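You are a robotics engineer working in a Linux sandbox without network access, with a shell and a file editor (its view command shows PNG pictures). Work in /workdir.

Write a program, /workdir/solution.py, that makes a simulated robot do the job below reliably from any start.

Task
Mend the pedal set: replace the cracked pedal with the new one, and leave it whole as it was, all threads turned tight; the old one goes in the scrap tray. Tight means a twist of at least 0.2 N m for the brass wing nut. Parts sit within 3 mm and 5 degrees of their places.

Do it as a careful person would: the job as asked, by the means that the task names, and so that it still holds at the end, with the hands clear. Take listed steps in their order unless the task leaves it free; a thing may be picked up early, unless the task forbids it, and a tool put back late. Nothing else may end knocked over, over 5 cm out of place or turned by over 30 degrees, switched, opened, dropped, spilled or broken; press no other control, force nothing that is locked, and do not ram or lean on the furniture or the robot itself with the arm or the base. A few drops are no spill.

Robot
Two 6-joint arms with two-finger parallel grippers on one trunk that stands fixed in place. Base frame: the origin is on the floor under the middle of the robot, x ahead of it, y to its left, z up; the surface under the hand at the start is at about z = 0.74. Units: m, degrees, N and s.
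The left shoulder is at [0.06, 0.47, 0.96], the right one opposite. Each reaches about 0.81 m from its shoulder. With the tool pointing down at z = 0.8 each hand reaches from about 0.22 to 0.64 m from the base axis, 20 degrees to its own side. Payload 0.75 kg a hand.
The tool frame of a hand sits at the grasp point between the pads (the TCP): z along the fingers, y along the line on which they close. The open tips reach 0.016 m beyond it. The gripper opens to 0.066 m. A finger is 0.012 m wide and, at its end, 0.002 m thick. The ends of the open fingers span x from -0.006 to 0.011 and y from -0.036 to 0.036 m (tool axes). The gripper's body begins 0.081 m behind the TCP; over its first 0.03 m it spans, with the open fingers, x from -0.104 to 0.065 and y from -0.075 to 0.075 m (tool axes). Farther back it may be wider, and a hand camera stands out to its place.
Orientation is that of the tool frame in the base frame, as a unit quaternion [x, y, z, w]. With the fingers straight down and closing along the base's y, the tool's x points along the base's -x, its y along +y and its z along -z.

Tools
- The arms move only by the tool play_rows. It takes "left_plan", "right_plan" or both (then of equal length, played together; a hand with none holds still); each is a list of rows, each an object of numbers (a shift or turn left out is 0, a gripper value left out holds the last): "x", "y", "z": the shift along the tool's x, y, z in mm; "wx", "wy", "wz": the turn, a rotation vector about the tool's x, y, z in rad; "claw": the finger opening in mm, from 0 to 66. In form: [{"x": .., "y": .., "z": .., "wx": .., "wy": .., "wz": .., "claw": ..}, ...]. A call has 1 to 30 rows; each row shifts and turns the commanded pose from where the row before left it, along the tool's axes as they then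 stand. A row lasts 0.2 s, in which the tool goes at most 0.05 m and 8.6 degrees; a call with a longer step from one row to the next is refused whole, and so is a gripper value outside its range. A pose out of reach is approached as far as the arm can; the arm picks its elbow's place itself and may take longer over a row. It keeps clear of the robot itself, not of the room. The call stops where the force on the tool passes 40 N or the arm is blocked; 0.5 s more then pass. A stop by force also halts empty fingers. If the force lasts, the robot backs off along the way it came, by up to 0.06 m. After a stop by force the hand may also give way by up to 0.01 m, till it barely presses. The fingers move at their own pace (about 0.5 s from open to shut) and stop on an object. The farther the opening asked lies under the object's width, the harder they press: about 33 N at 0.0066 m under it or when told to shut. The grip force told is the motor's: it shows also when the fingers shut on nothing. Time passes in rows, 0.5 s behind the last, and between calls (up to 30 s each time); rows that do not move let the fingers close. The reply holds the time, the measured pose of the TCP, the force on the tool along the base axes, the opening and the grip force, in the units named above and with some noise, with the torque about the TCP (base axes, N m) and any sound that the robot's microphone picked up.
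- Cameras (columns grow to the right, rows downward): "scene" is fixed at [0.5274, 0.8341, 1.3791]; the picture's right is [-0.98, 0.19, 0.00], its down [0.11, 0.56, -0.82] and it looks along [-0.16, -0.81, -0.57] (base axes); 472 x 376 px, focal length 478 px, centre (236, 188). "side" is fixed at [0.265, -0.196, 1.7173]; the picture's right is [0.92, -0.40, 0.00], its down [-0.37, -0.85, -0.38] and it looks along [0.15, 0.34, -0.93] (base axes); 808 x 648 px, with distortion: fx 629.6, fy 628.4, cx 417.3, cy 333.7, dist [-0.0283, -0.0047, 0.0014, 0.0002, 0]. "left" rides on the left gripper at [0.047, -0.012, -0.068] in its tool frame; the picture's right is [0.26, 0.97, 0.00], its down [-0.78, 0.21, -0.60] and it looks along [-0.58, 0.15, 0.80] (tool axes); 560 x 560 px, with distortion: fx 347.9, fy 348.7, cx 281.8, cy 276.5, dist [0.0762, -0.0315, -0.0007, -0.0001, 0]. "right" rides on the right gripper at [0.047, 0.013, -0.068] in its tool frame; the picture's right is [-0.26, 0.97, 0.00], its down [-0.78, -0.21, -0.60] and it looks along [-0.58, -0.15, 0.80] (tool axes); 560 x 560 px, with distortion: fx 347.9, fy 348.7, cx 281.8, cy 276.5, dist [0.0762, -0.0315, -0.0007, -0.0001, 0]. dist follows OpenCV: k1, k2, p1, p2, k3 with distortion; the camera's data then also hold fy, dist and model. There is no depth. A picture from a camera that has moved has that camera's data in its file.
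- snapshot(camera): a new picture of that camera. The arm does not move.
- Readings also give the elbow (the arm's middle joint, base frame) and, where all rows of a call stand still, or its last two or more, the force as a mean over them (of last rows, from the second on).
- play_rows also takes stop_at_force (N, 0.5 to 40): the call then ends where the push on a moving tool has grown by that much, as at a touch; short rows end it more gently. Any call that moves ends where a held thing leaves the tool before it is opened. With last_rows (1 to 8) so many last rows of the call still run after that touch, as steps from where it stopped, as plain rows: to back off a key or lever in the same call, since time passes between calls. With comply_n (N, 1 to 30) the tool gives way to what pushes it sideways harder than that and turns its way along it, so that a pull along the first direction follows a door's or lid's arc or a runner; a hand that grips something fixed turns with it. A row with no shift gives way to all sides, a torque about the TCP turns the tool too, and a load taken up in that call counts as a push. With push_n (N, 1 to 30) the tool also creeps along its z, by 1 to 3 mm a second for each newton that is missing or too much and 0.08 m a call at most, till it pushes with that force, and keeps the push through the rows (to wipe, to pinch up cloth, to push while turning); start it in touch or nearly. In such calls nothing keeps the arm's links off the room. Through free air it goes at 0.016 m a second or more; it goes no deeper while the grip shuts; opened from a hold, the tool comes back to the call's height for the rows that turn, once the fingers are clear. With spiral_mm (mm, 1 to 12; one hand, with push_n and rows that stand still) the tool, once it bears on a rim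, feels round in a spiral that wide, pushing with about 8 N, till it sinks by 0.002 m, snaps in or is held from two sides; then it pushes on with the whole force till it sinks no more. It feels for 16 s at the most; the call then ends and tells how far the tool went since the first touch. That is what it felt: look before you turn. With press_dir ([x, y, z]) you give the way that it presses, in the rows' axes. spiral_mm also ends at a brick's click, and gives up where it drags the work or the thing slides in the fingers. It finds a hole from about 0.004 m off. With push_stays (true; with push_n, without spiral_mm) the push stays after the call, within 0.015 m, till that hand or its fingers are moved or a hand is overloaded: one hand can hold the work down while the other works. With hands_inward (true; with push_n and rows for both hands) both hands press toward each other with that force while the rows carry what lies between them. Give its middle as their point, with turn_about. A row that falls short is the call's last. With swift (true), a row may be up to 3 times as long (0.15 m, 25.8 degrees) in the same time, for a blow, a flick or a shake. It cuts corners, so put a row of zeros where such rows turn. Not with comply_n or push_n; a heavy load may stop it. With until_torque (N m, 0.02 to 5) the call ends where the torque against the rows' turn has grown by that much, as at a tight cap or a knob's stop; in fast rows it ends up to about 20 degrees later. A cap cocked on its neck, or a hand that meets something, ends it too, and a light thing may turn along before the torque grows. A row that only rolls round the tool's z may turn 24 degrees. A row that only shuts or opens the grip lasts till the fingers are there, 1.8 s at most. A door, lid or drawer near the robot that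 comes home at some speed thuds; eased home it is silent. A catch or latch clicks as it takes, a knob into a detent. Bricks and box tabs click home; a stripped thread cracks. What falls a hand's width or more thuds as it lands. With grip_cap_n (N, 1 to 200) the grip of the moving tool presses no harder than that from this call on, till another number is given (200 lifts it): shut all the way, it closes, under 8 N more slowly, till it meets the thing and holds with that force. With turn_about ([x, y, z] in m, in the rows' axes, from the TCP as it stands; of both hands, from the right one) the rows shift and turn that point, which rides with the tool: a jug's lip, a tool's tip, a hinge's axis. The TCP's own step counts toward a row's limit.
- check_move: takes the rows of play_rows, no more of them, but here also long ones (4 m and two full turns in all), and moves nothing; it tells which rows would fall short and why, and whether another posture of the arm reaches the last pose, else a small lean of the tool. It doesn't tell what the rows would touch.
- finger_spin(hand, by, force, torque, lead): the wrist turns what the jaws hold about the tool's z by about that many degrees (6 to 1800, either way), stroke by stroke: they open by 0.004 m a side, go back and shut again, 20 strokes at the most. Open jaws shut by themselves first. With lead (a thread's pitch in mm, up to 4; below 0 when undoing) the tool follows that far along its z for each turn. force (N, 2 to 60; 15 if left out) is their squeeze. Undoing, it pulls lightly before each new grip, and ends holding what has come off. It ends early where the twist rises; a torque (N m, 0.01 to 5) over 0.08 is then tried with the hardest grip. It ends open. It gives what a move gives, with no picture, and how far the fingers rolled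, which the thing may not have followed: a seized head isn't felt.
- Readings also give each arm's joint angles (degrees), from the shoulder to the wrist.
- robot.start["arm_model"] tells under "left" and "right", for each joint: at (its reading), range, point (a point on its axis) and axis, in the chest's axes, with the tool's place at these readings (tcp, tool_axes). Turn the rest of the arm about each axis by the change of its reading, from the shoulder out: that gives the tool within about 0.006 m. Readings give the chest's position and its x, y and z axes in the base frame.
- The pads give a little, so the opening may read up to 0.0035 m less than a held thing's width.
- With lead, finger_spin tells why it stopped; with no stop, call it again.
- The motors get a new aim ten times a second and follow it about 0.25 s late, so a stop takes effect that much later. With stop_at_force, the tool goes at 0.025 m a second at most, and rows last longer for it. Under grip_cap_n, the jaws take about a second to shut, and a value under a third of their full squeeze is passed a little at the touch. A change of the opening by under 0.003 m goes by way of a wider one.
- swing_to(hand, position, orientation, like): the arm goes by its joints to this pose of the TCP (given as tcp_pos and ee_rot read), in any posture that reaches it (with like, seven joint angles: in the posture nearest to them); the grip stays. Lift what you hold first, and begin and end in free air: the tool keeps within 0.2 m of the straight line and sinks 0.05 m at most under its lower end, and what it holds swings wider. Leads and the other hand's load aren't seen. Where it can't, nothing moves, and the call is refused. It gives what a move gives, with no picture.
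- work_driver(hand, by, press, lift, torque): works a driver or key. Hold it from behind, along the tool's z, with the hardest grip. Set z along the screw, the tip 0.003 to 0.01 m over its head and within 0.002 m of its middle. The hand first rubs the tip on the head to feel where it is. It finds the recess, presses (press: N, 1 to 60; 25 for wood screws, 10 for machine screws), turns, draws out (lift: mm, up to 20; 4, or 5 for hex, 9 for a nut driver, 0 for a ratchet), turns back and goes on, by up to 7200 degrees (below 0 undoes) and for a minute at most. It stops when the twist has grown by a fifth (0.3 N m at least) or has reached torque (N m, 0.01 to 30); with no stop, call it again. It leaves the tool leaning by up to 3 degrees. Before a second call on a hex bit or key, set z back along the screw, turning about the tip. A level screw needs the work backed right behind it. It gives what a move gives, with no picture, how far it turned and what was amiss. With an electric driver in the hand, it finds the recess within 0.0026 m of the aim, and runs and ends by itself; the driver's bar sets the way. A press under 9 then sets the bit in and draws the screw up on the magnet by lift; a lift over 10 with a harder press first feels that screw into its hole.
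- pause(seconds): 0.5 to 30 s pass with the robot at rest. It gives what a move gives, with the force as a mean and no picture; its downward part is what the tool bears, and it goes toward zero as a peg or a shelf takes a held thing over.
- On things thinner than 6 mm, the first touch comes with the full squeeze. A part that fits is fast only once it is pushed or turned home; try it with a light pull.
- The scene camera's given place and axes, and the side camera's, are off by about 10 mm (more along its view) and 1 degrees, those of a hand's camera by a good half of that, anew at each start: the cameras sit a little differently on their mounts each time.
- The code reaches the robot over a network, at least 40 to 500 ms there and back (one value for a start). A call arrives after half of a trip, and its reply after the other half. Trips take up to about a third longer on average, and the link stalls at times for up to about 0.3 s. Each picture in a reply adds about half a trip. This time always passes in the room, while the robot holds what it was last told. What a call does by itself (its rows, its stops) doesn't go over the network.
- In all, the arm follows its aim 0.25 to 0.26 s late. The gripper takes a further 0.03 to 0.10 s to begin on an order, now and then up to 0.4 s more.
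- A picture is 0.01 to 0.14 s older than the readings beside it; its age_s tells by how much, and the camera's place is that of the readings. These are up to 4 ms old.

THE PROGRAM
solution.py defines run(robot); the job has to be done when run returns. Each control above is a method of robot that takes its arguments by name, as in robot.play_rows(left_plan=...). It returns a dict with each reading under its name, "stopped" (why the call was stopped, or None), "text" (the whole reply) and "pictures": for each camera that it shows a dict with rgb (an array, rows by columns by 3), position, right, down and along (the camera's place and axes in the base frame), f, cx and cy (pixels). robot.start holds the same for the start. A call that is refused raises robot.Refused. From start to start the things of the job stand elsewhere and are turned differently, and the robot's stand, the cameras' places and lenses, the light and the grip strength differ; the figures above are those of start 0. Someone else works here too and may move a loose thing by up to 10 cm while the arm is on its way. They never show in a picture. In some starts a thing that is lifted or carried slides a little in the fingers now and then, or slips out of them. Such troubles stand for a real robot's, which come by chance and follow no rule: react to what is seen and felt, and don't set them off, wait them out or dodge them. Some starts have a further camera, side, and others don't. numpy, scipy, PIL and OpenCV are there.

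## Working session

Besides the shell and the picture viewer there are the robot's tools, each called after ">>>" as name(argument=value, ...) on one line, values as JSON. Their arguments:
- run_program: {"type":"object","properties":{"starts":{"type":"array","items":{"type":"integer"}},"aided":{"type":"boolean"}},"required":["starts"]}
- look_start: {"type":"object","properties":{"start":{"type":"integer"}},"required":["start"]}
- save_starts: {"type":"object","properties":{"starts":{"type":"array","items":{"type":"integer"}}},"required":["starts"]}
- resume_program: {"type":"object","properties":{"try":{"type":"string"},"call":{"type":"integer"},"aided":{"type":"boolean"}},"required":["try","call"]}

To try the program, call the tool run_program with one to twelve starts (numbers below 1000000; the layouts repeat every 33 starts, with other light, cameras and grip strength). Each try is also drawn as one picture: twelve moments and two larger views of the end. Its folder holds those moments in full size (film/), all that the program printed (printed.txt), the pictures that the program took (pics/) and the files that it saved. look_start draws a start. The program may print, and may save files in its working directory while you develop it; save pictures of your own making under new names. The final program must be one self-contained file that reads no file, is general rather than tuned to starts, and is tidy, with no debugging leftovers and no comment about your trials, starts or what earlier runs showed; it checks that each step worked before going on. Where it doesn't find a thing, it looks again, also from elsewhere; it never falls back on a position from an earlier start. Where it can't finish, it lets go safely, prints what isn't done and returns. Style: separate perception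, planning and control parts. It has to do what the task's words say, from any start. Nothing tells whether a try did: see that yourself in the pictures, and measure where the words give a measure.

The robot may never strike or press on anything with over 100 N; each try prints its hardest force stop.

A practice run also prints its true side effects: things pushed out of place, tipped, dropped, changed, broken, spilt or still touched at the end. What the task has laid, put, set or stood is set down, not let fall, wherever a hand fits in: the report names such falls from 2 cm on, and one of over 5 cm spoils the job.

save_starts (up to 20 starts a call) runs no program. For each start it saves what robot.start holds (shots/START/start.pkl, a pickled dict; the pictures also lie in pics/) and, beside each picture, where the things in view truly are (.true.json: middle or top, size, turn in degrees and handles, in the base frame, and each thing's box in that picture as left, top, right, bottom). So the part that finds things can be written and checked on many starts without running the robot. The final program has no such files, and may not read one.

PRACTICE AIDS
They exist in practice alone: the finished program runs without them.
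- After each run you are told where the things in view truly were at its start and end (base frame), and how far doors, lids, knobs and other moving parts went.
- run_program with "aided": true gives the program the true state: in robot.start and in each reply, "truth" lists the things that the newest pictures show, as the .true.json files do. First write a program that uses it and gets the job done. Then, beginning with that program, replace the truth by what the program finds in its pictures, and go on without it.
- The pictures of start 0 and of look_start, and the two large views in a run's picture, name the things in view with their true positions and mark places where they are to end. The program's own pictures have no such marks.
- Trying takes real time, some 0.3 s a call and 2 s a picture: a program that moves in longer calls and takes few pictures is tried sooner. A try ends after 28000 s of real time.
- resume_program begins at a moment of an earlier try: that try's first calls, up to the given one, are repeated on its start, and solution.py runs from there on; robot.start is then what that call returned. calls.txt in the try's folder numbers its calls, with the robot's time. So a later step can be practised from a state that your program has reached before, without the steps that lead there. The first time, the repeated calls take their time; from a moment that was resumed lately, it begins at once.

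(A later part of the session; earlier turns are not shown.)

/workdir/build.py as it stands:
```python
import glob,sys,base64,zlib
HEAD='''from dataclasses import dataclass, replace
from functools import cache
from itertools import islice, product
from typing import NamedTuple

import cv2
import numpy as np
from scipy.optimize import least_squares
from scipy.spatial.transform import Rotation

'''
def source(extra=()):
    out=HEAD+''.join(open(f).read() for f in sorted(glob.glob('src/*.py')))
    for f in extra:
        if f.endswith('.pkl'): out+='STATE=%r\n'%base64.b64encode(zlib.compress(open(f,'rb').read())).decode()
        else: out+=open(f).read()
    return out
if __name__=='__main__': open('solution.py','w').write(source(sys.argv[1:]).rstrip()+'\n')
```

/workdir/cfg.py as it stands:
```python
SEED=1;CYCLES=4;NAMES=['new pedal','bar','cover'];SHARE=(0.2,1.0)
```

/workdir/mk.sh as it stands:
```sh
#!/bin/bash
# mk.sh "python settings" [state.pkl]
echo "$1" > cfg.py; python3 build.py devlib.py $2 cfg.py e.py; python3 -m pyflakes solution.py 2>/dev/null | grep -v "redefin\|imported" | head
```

```bash
cd /workdir && cat src/r_job.py
```

```text
# ======================================================================================
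# The job
# ======================================================================================


class Job:
    def __init__(self, robot):
        self.hands = Hands(robot)
        self.scene = self.hands.scene
        self.home = self.work = None
        self.spots = {}

    def steps(self):
        """What is to be done, in order: each step in words, as a method and its arguments."""
        return [("find the things", self.survey),
                ("draw the pedal set and the new pedal within reach", self.arrange),
                ("find room for the parts", self.choose_spots),
                *((f"take off the {name}", self.take_off, name)
                  for name in ("left nut", "right nut", "cover", "bar")),
                ("put the cracked pedal in the scrap tray", self.scrap_pedal),
                *((f"put in the {name}", self.put_in, name) for name in ("new pedal", "bar", "cover")),
                *((f"screw on the {name}", self.fasten, name) for name in ("left nut", "right nut")),
                ("slide the pedal set back to where it stood", self.restore)]

    def attempt(self, step, *arguments):
        for _ in range(8):
            try:
                return step(*arguments)
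            except Retry as trouble:
                reason = str(trouble)
                print(f"again: {reason}")
                self.scene.holds.clear()
                if isinstance(trouble, Lost):
                    if DEBUG: self.lost = (trouble.arm, trouble.name, trouble.last); checkpoint(trouble.arm.robot, self, 'drop%d' % trouble.arm.robot.n)
                    self.hands.withdraw(trouble.arm)
                    self.hands.spot(trouble.arm, "housing")
                    self.hands.find_again(trouble.arm, trouble.name, trouble.last)
        raise Stuck(reason)

    def survey(self):
        hands, scene = self.hands, self.scene
        views = hands.calibrate(hands.use("left"), "housing")
        scene.poses["housing"] = right_way_round(views, scene.poses["housing"])
        dull = [slot for view in views for slot in dull_slots(view, scene.poses["housing"])]
        if len(dull) > 2 and SLOT not in dull:
            raise Stuck("the new pedal is not a spare for the cracked one")
        hands.calibrate(hands.use("right"), "tray")
        hands.seek(hands.use("right"), "new pedal")
        shared = min(("new pedal", "housing"), key=lambda name: abs(scene.poses[name][1, 3]))
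        self.attempt(hands.agree, shared, {"housing": "left", "tray": "right", "new pedal": "right"})
        hands.map_bench()
        self.home, self.work = scene.poses["housing"], work_pose(scene, hands.arms["right"])
        if DEBUG: print(' front', scene.bench.front, 'work', self.work[:2, 3] * 1e3)

    def move_housing(self, goal, within):
        """Slide the closed housing to the goal by the cover's handle."""
        hands, scene = self.hands, self.scene
        for _ in range(3):
            start = scene.poses["housing"]
            if apart(start, goal) < within:
                return
            route, gap = best_route(scene.bench, start, goal, scene.things("housing"))
            stations = [(pose, []) for pose in (start, route[len(route) // 2], route[-4], goal)]
            choices = list(grips(HOUSING, (0, -10, 10, -20, 20), (0, -8, 8)))
            for hand, arm in hands.arms.items():
                if (grip := choose_grip(arm, HOUSING, choices, stations)[1]) is not None:
                    break
            else:
                raise Stuck("the housing is out of reach")
            if DEBUG: print(' route gap', gap, len(route), hand)
            hands.slide(hands.use(hand), "housing", grip, route, 0.8 * within)
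            hands.still_there(arm, "housing")
            if DEBUG: print(' housing off', untwist(inv(goal) @ scene.poses["housing"]) * 1e3)
        if apart(scene.poses["housing"], goal) > 0.012:
            raise Retry("the housing has not got to its place")

    def usual_grip(self, name, pose, others, clearance=0.003):
        """The grip by which a part's own hand can bring it from a pose to its place, or None."""
        kind = KINDS[name]
        choices = nut_grips(ON) if kind is NUT else grips(kind, flip_cost=3 * (kind is PEDAL))
        stations = [(pose, others)] + [(self.work @ self.scene.seat(name), [])] * (kind is not NUT)
        return choose_grip(self.hands.arms[HAND_FOR[name]], kind, choices, stations, clearance)[1]

    def fetch(self, name, route=()):
        """Get a loose part to lie where it is easy to take, off the housing's route; True if so."""
        hands, scene, kind = self.hands, self.scene, KINDS[name]
        swept = [(scene.kind("housing").shape, pose) for pose in route]
        spots = [self.spots[name][0] @ turn for turn in (np.eye(4), HALF_TURN)] if name in self.spots else []
        for _ in range(7):
            if name not in scene.seated:
                hands.locate(name)
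            if name in scene.seated:
                return True
            pose, later = scene.poses[name], scene.things(name) + swept
            room = scene.bench.distance_from(swept)[scene.bench.footprint([(kind.shape, pose)]) > 0]
            if (lies_flat(pose) and room.min(initial=1) > 0.007
                    and self.usual_grip(name, pose, later) is not None):
                return True
            if tilt_of(pose) < rad(15 if kind is NUT else 45):
                plan = plan_lift(scene, hands.arms, name, spots,
                                 lambda goal: self.usual_grip(name, goal, later, 0.005) is not None)
                if plan:
                    if DEBUG: print(' lift', plan[0], untwist(inv(kind.grip) @ plan[1]), plan[2][:2, 3], np.degrees(yaw_of(plan[2])))
                    hands.move(hands.use(plan[0]), name, *plan[1:])
                    continue
            planner = plan_righting if kind is NUT else plan_toppling
            if (kind is NUT or tilt_of(pose) > rad(45)) and (plan := planner(scene, hands.arms, name)):
                hand, scene.holds[name], grip, goal = plan
                if DEBUG: print(' righting', hand, plan[1] is WINGS, np.degrees([tilt_of(pose), tilt_of(goal), tilt_of(pose @ grip), tilt_of(goal @ grip)]), goal[:3, 3] * 1e3)
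                hands.move(hands.use(hand), name, grip, goal)
                scene.holds.clear()
                hands.find_again(hands.arms[hand], name, goal)
            elif lies_flat(pose) and (plan := plan_slide(scene, hands.arms, name)):
                if DEBUG: print(' draw', plan[0], untwist(inv(kind.grip) @ plan[1]), plan[2][-1][:2, 3], np.degrees(yaw_of(plan[2][-1])))
                hands.slide(hands.use(plan[0]), name, *plan[1:])
            else:
                break
        return False

    def arrange(self):
        """Bring the new pedal and the housing to where the hands work best."""
        hands, scene = self.hands, self.scene
        plan = (scene.bench, scene.poses["housing"], self.work)
        route, _ = best_route(*plan, scene.things("housing", "new pedal"))
        fetched = self.fetch("new pedal", route)
        if not fetched and best_route(*plan, scene.things("housing"))[1] < 0.003:
            raise Stuck("the new pedal is in the way and out of reach")
        self.move_housing(self.work, 0.006)
        hands.calibrate(hands.use("right"), "housing")
        if not self.fetch("new pedal", [scene.poses["housing"]]):
            raise Stuck("the new pedal is out of reach")

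    def choose_spots(self):
        """Choose where on the bench the parts wait."""
        hands, scene = self.hands, self.scene
        left = hands.use("left")
        patch = np.array(list(product((0.28, 0.45, 0.6), (0.12, 0.24, 0.36), [BENCH])))
        for T in islice(overviews(left, patch, 0.3), 2):
            hands.look(left, T)
        hands.seek(left, "housing")
        pedal = scene.poses["new pedal"]
        grip = self.usual_grip("new pedal", pedal, scene.things("new pedal"), 0.001)
        fingers = [] if grip is None else [apply(pedal @ grip, hand_points(PEDAL.opening))]
        for clearance in (0.011, 0.005):
            self.spots = plan_spots(scene, hands.arms, ("cover", "bar", "left nut", "right nut"),
                                    scene.things(), fingers, clearance)
            if self.spots:
                if DEBUG: print(' spots', clearance, [(n, s[0][:2, 3], round(np.degrees(yaw_of(s[0])))) for n, s in self.spots.items()])
                return
        raise Stuck("there is no room for the parts")

    def set_aside(self, arm):
        """Lay the held part on its spot, the way round that suits the hand."""
        spot, grip = self.spots[arm.load]
        if yaw_of(inv(grip) @ inv(arm.held)) ** 2 > (np.pi / 2) ** 2 and KINDS[arm.load] is not COVER:
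            spot = spot @ HALF_TURN
        self.hands.lay(arm, spot)

    def take_off(self, name):
        hands, scene = self.hands, self.scene
        spot, grip = self.spots[name]
        if name not in scene.seated:
            self.make_ready(name)
        arm = hands.use(HAND_FOR[name])
        if name not in scene.seated:
            if norm((scene.poses[name] - spot)[:2, 3]) < 0.006:
                return
            hands.grasp(arm, name, self.usual_grip(name, scene.poses[name], scene.things(name)))
        elif KINDS[name] is NUT:
            unscrew(hands, arm, name)
        else:
            hands.grasp(arm, name, grip)
        hands.lift(arm)
        self.set_aside(arm)

    def scrap_plan(self, name):
        """The grip that takes a pedal from where it is into the tray, and its pose there."""
        scene, plans = self.scene, []
        others = [] if name in scene.seated else scene.things(name, "tray")
        for yaw in (np.pi / 2, -np.pi / 2):
            inside = scene.poses["tray"] @ level(0, 0, TRAY_FLOOR, yaw) @ shift(-0.0065, 0.03)
            stations = [(scene.pose(name), others), (inside, scene.things(name, "tray"))]
            choices = grips(PEDAL, (0, -10, 10, -20, 20), flip_cost=1)
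            plans.append((*choose_grip(self.hands.arms["right"], PEDAL, choices, stations), inside))
        return min(plans, key=lambda plan: plan[0])[1:]

    def scrap_pedal(self):
        hands, scene, name = self.hands, self.scene, "old pedal"
        arm = hands.use("right")
        tray = hands.seek(arm, "tray")
        hands.seek(arm, "housing")
        if name not in scene.seated:
            hands.locate(name)
            if self.scrap_plan(name)[0] is None:
                if scene.in_tray(name):
                    return
                self.make_ready(name)
        grip, inside = self.scrap_plan(name)
        if grip is None:
            raise Stuck("the tray is out of reach")
        hands.grasp(hands.use("right"), name, grip)
        hands.lift(arm)
        hands.carry(arm, at_height(inside, CARRY_HEIGHT - BENCH))
        if not is_below(hands.look(arm), TRAY, tray):
            self.fit(arm)
            raise Retry("the tray was not where it had been")
        hands.lay(arm, inside)
        if apart(hands.seek(arm, "tray"), tray) > 0.008:
            hands.find_again(arm, name, inside)
            if not scene.in_tray(name):
                raise Retry(f"the {name} is not in the tray")

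    def fit(self, arm):
        name = arm.load
        if not insert(self.hands, arm, np.eye(4)):
            raise Stuck(f"the {name} does not go in")
        self.hands.let_go(arm, name)

    def make_ready(self, name):
        if not self.fetch(name):
            raise Stuck(f"the {name} cannot be taken from where it lies")

    def put_in(self, name):
        hands, scene = self.hands, self.scene
        if name not in scene.seated:
            hands.seek(hands.use(HAND_FOR[name]), "housing")
            self.make_ready(name)
        if name in scene.seated:
            return
        arm, pose = hands.use(HAND_FOR[name]), scene.poses[name]
        hands.grasp(arm, name, self.usual_grip(name, pose, scene.things(name)))
        hands.lift(arm)
        start = thread_start(arm, scene.place(name)) if KINDS[name] is NUT else np.eye(4)
        if not insert(hands, arm, start):
            hands.lay(arm, pose)
            raise Retry(f"the {name} does not go in")
        hands.let_go(arm, name)
        if KINDS[name] is PEDAL and not in_bearing(hands, arm, name):
            raise Lost(arm, name, scene.place(name))

    def fasten(self, name):
        self.put_in(name)
        screw_on(self.hands, self.hands.use(HAND_FOR[name]), name)
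        if (self.scene.pose(name) - self.scene.place(name))[2, 3] > THREAD / 2:
            self.take_off(name)
            raise Retry(f"the {name} was tight before it was down")

    def restore(self):
        self.hands.seek(self.hands.use("left"), "housing")
        self.move_housing(self.home, 0.0022)

    def clear_hands(self):
        """Set down what is still held, let go, and draw both hands back."""
        hands, scene = self.hands, self.scene
        for arm in hands.arms.values():
            if arm.load not in (None, "housing"):
                try:
                    hands.lift(arm)
                    pose = upright(arm.load_pose)
                    hands.lay(arm, next(places(scene.bench, arm, KINDS[arm.load], scene.things(),
                                               pose, yaw_of(pose) + SQUARE_YAWS), pose))
                except Lost as trouble:
                    print(f"Besides, {trouble}.")
            arm.load = None
            arm.relax()
            arm.claw(min(arm.width + 0.015, OPEN))
            hands.park(arm)


def run(robot):
    job = Job(robot)
    steps = job.steps()
    try:
        while steps:
            job.attempt(*steps[0][1:])
            steps.pop(0)
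    except (Stuck, robot.Refused) as trouble:
        print(f"Stopped: {trouble}. Not done: {'; '.join(step[0] for step in steps)}.")
    job.clear_hands()
```

```bash
cd /workdir && ./mk.sh "" && wc solution.py && cat tr.sh && cat devlib.py
```

```text
  2777  15699 133564 solution.py
#!/bin/bash
# usage: tr.sh RUN  -> noteworthy lines per start
for d in runs/$(printf %03d $1)_*; do echo "#### $d $(tail -1 $d/printed.txt | cut -c1-150)"; awk '/^== /{tag=$2} /again|SLID|stopped|not tight|None$|housing off|Error/{ if ($0 !~ /torque grew/) print substr(tag,1,14) ":" substr($0,1,W)} /strokes/{s=s" "$2} END{print "strokes" s}' W=${2:-150} $d/trace.txt; done
# ---- dev only ----
import pickle,base64,zlib
np.set_printoptions(precision=2,suppress=True,linewidth=200)
class Spy:
    """counts calls, logs pictures"""
    def __init__(s,robot,n=0): s.robot=robot; s.start=robot.start; s.n=n; s.log=[]; s.last=robot.start; s.Refused=robot.Refused; s.truth={}; s.tag=''; s.note(robot.start)
    def note(s,r):
        new={}
        for t in r.get('truth') or []: new.setdefault(t['name'],[]).append(t)
        s.truth.update(new)
    def __getattr__(s,name):
        if name.startswith('__'): raise AttributeError(name)
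        def f(**k):
            s.n+=1; r=getattr(s.robot,name)(**k); s.note(r)
            if name=='snapshot': s.log.append(dict(tag=s.tag,cam=k['camera'],pic=r['pictures'][k['camera']],n=s.n,truth=r.get('truth'),r={a:b for a,b in s.last.items() if a not in('pictures','text','truth')}))
            elif 'left_tcp_pos' in r:
                s.last=r; x=s.extra()
                if x: print('  [%d]'%s.n,*x)
            return r
        return f
    def extra(s): return [l for l in s.last['text'].split('\n') if l.strip() and not l.startswith(('left_','right_','chest','t:','left joints','right joints','stops so far'))]
    def dump(s): pickle.dump(s.log,open('log.pkl','wb'))
    def T(s,name,k=0):
        t=s.truth[name][k]; return level(*t['centre'][:2],BENCH,rad(t['yaw']))
    def tell(s,*names):
        for n in names:
            for t in s.truth.get(n,[]): print('    truth',n,t.get('centre'),t.get('size'),t.get('yaw'),t.get('tilt'),t.get('foot_top_z'))
_look=Arm.look
def _logged(self):
    v=_look(self); self.robot.log[-1].update(joints=v.joints,width=v.width,offsets=self.offsets.copy(),mount=self.mount.copy(),tool=v.tool); return v
Arm.look=_logged
class _P(pickle.Pickler):
    def persistent_id(s,o): return 'robot' if isinstance(o,Spy) else None
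    def reducer_override(s,o):
        if isinstance(o,type) and globals().get(o.__name__) is o and o.__module__==Spy.__module__: return (eval,('__import__("builtins")._G["%s"]'%o.__name__,))
        return NotImplemented
class _U(pickle.Unpickler):
    def persistent_load(s,i): return s.spy
import builtins,io; builtins._G=globals()
def checkpoint(spy,state,name):
    with open(f'state_{name}.pkl','wb') as f: _P(f).dump((spy.n,spy.truth,state))
    print('CHECKPOINT',name,'call',spy.n)
def restore(spy):
    u=_U(io.BytesIO(zlib.decompress(base64.b64decode(STATE)))); u.spy=spy; spy.n,t,state=u.load(); t.update(spy.truth); spy.truth=t
    for A in state.hands.arms.values(): A.__dict__.setdefault('blocked',[])
    return state
def show(A,tag='',H=np.eye(4)):
    T=inv(H)@A.pose; print(tag,'p',T[:3,3]*1e3,'z',np.degrees(T[:2,2]),'yaw %.1f'%np.degrees(np.arctan2(-T[1,0],-T[0,0])),'F',A.force,'T',A.torque,'w',A.width)
DEBUG=2
_out=open('trace.txt','w'); _print=print
def print(*a,**k): _print(*a,file=_out,flush=True,**k)
def stages(robot,names,first=None):
    R=Spy(robot); import time
    try:
        J=restore(R) if 'STATE' in globals() else Job(R)
        for name,f in names:
            print('==',name,'call',R.n,'t %.0f'%R.last['t'],'cpu %.0f'%time.process_time()); R.tag=name; f(J)
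            if name[0]!='_': checkpoint(R,J,name)
        _print('done',R.n,'t %.0f'%R.last['t'])
    except Exception as e:
        import traceback; print(traceback.format_exc()[-900:]); _print('FAILED',R.tag,R.n,repr(e)[:150])
    finally: R.dump()
```

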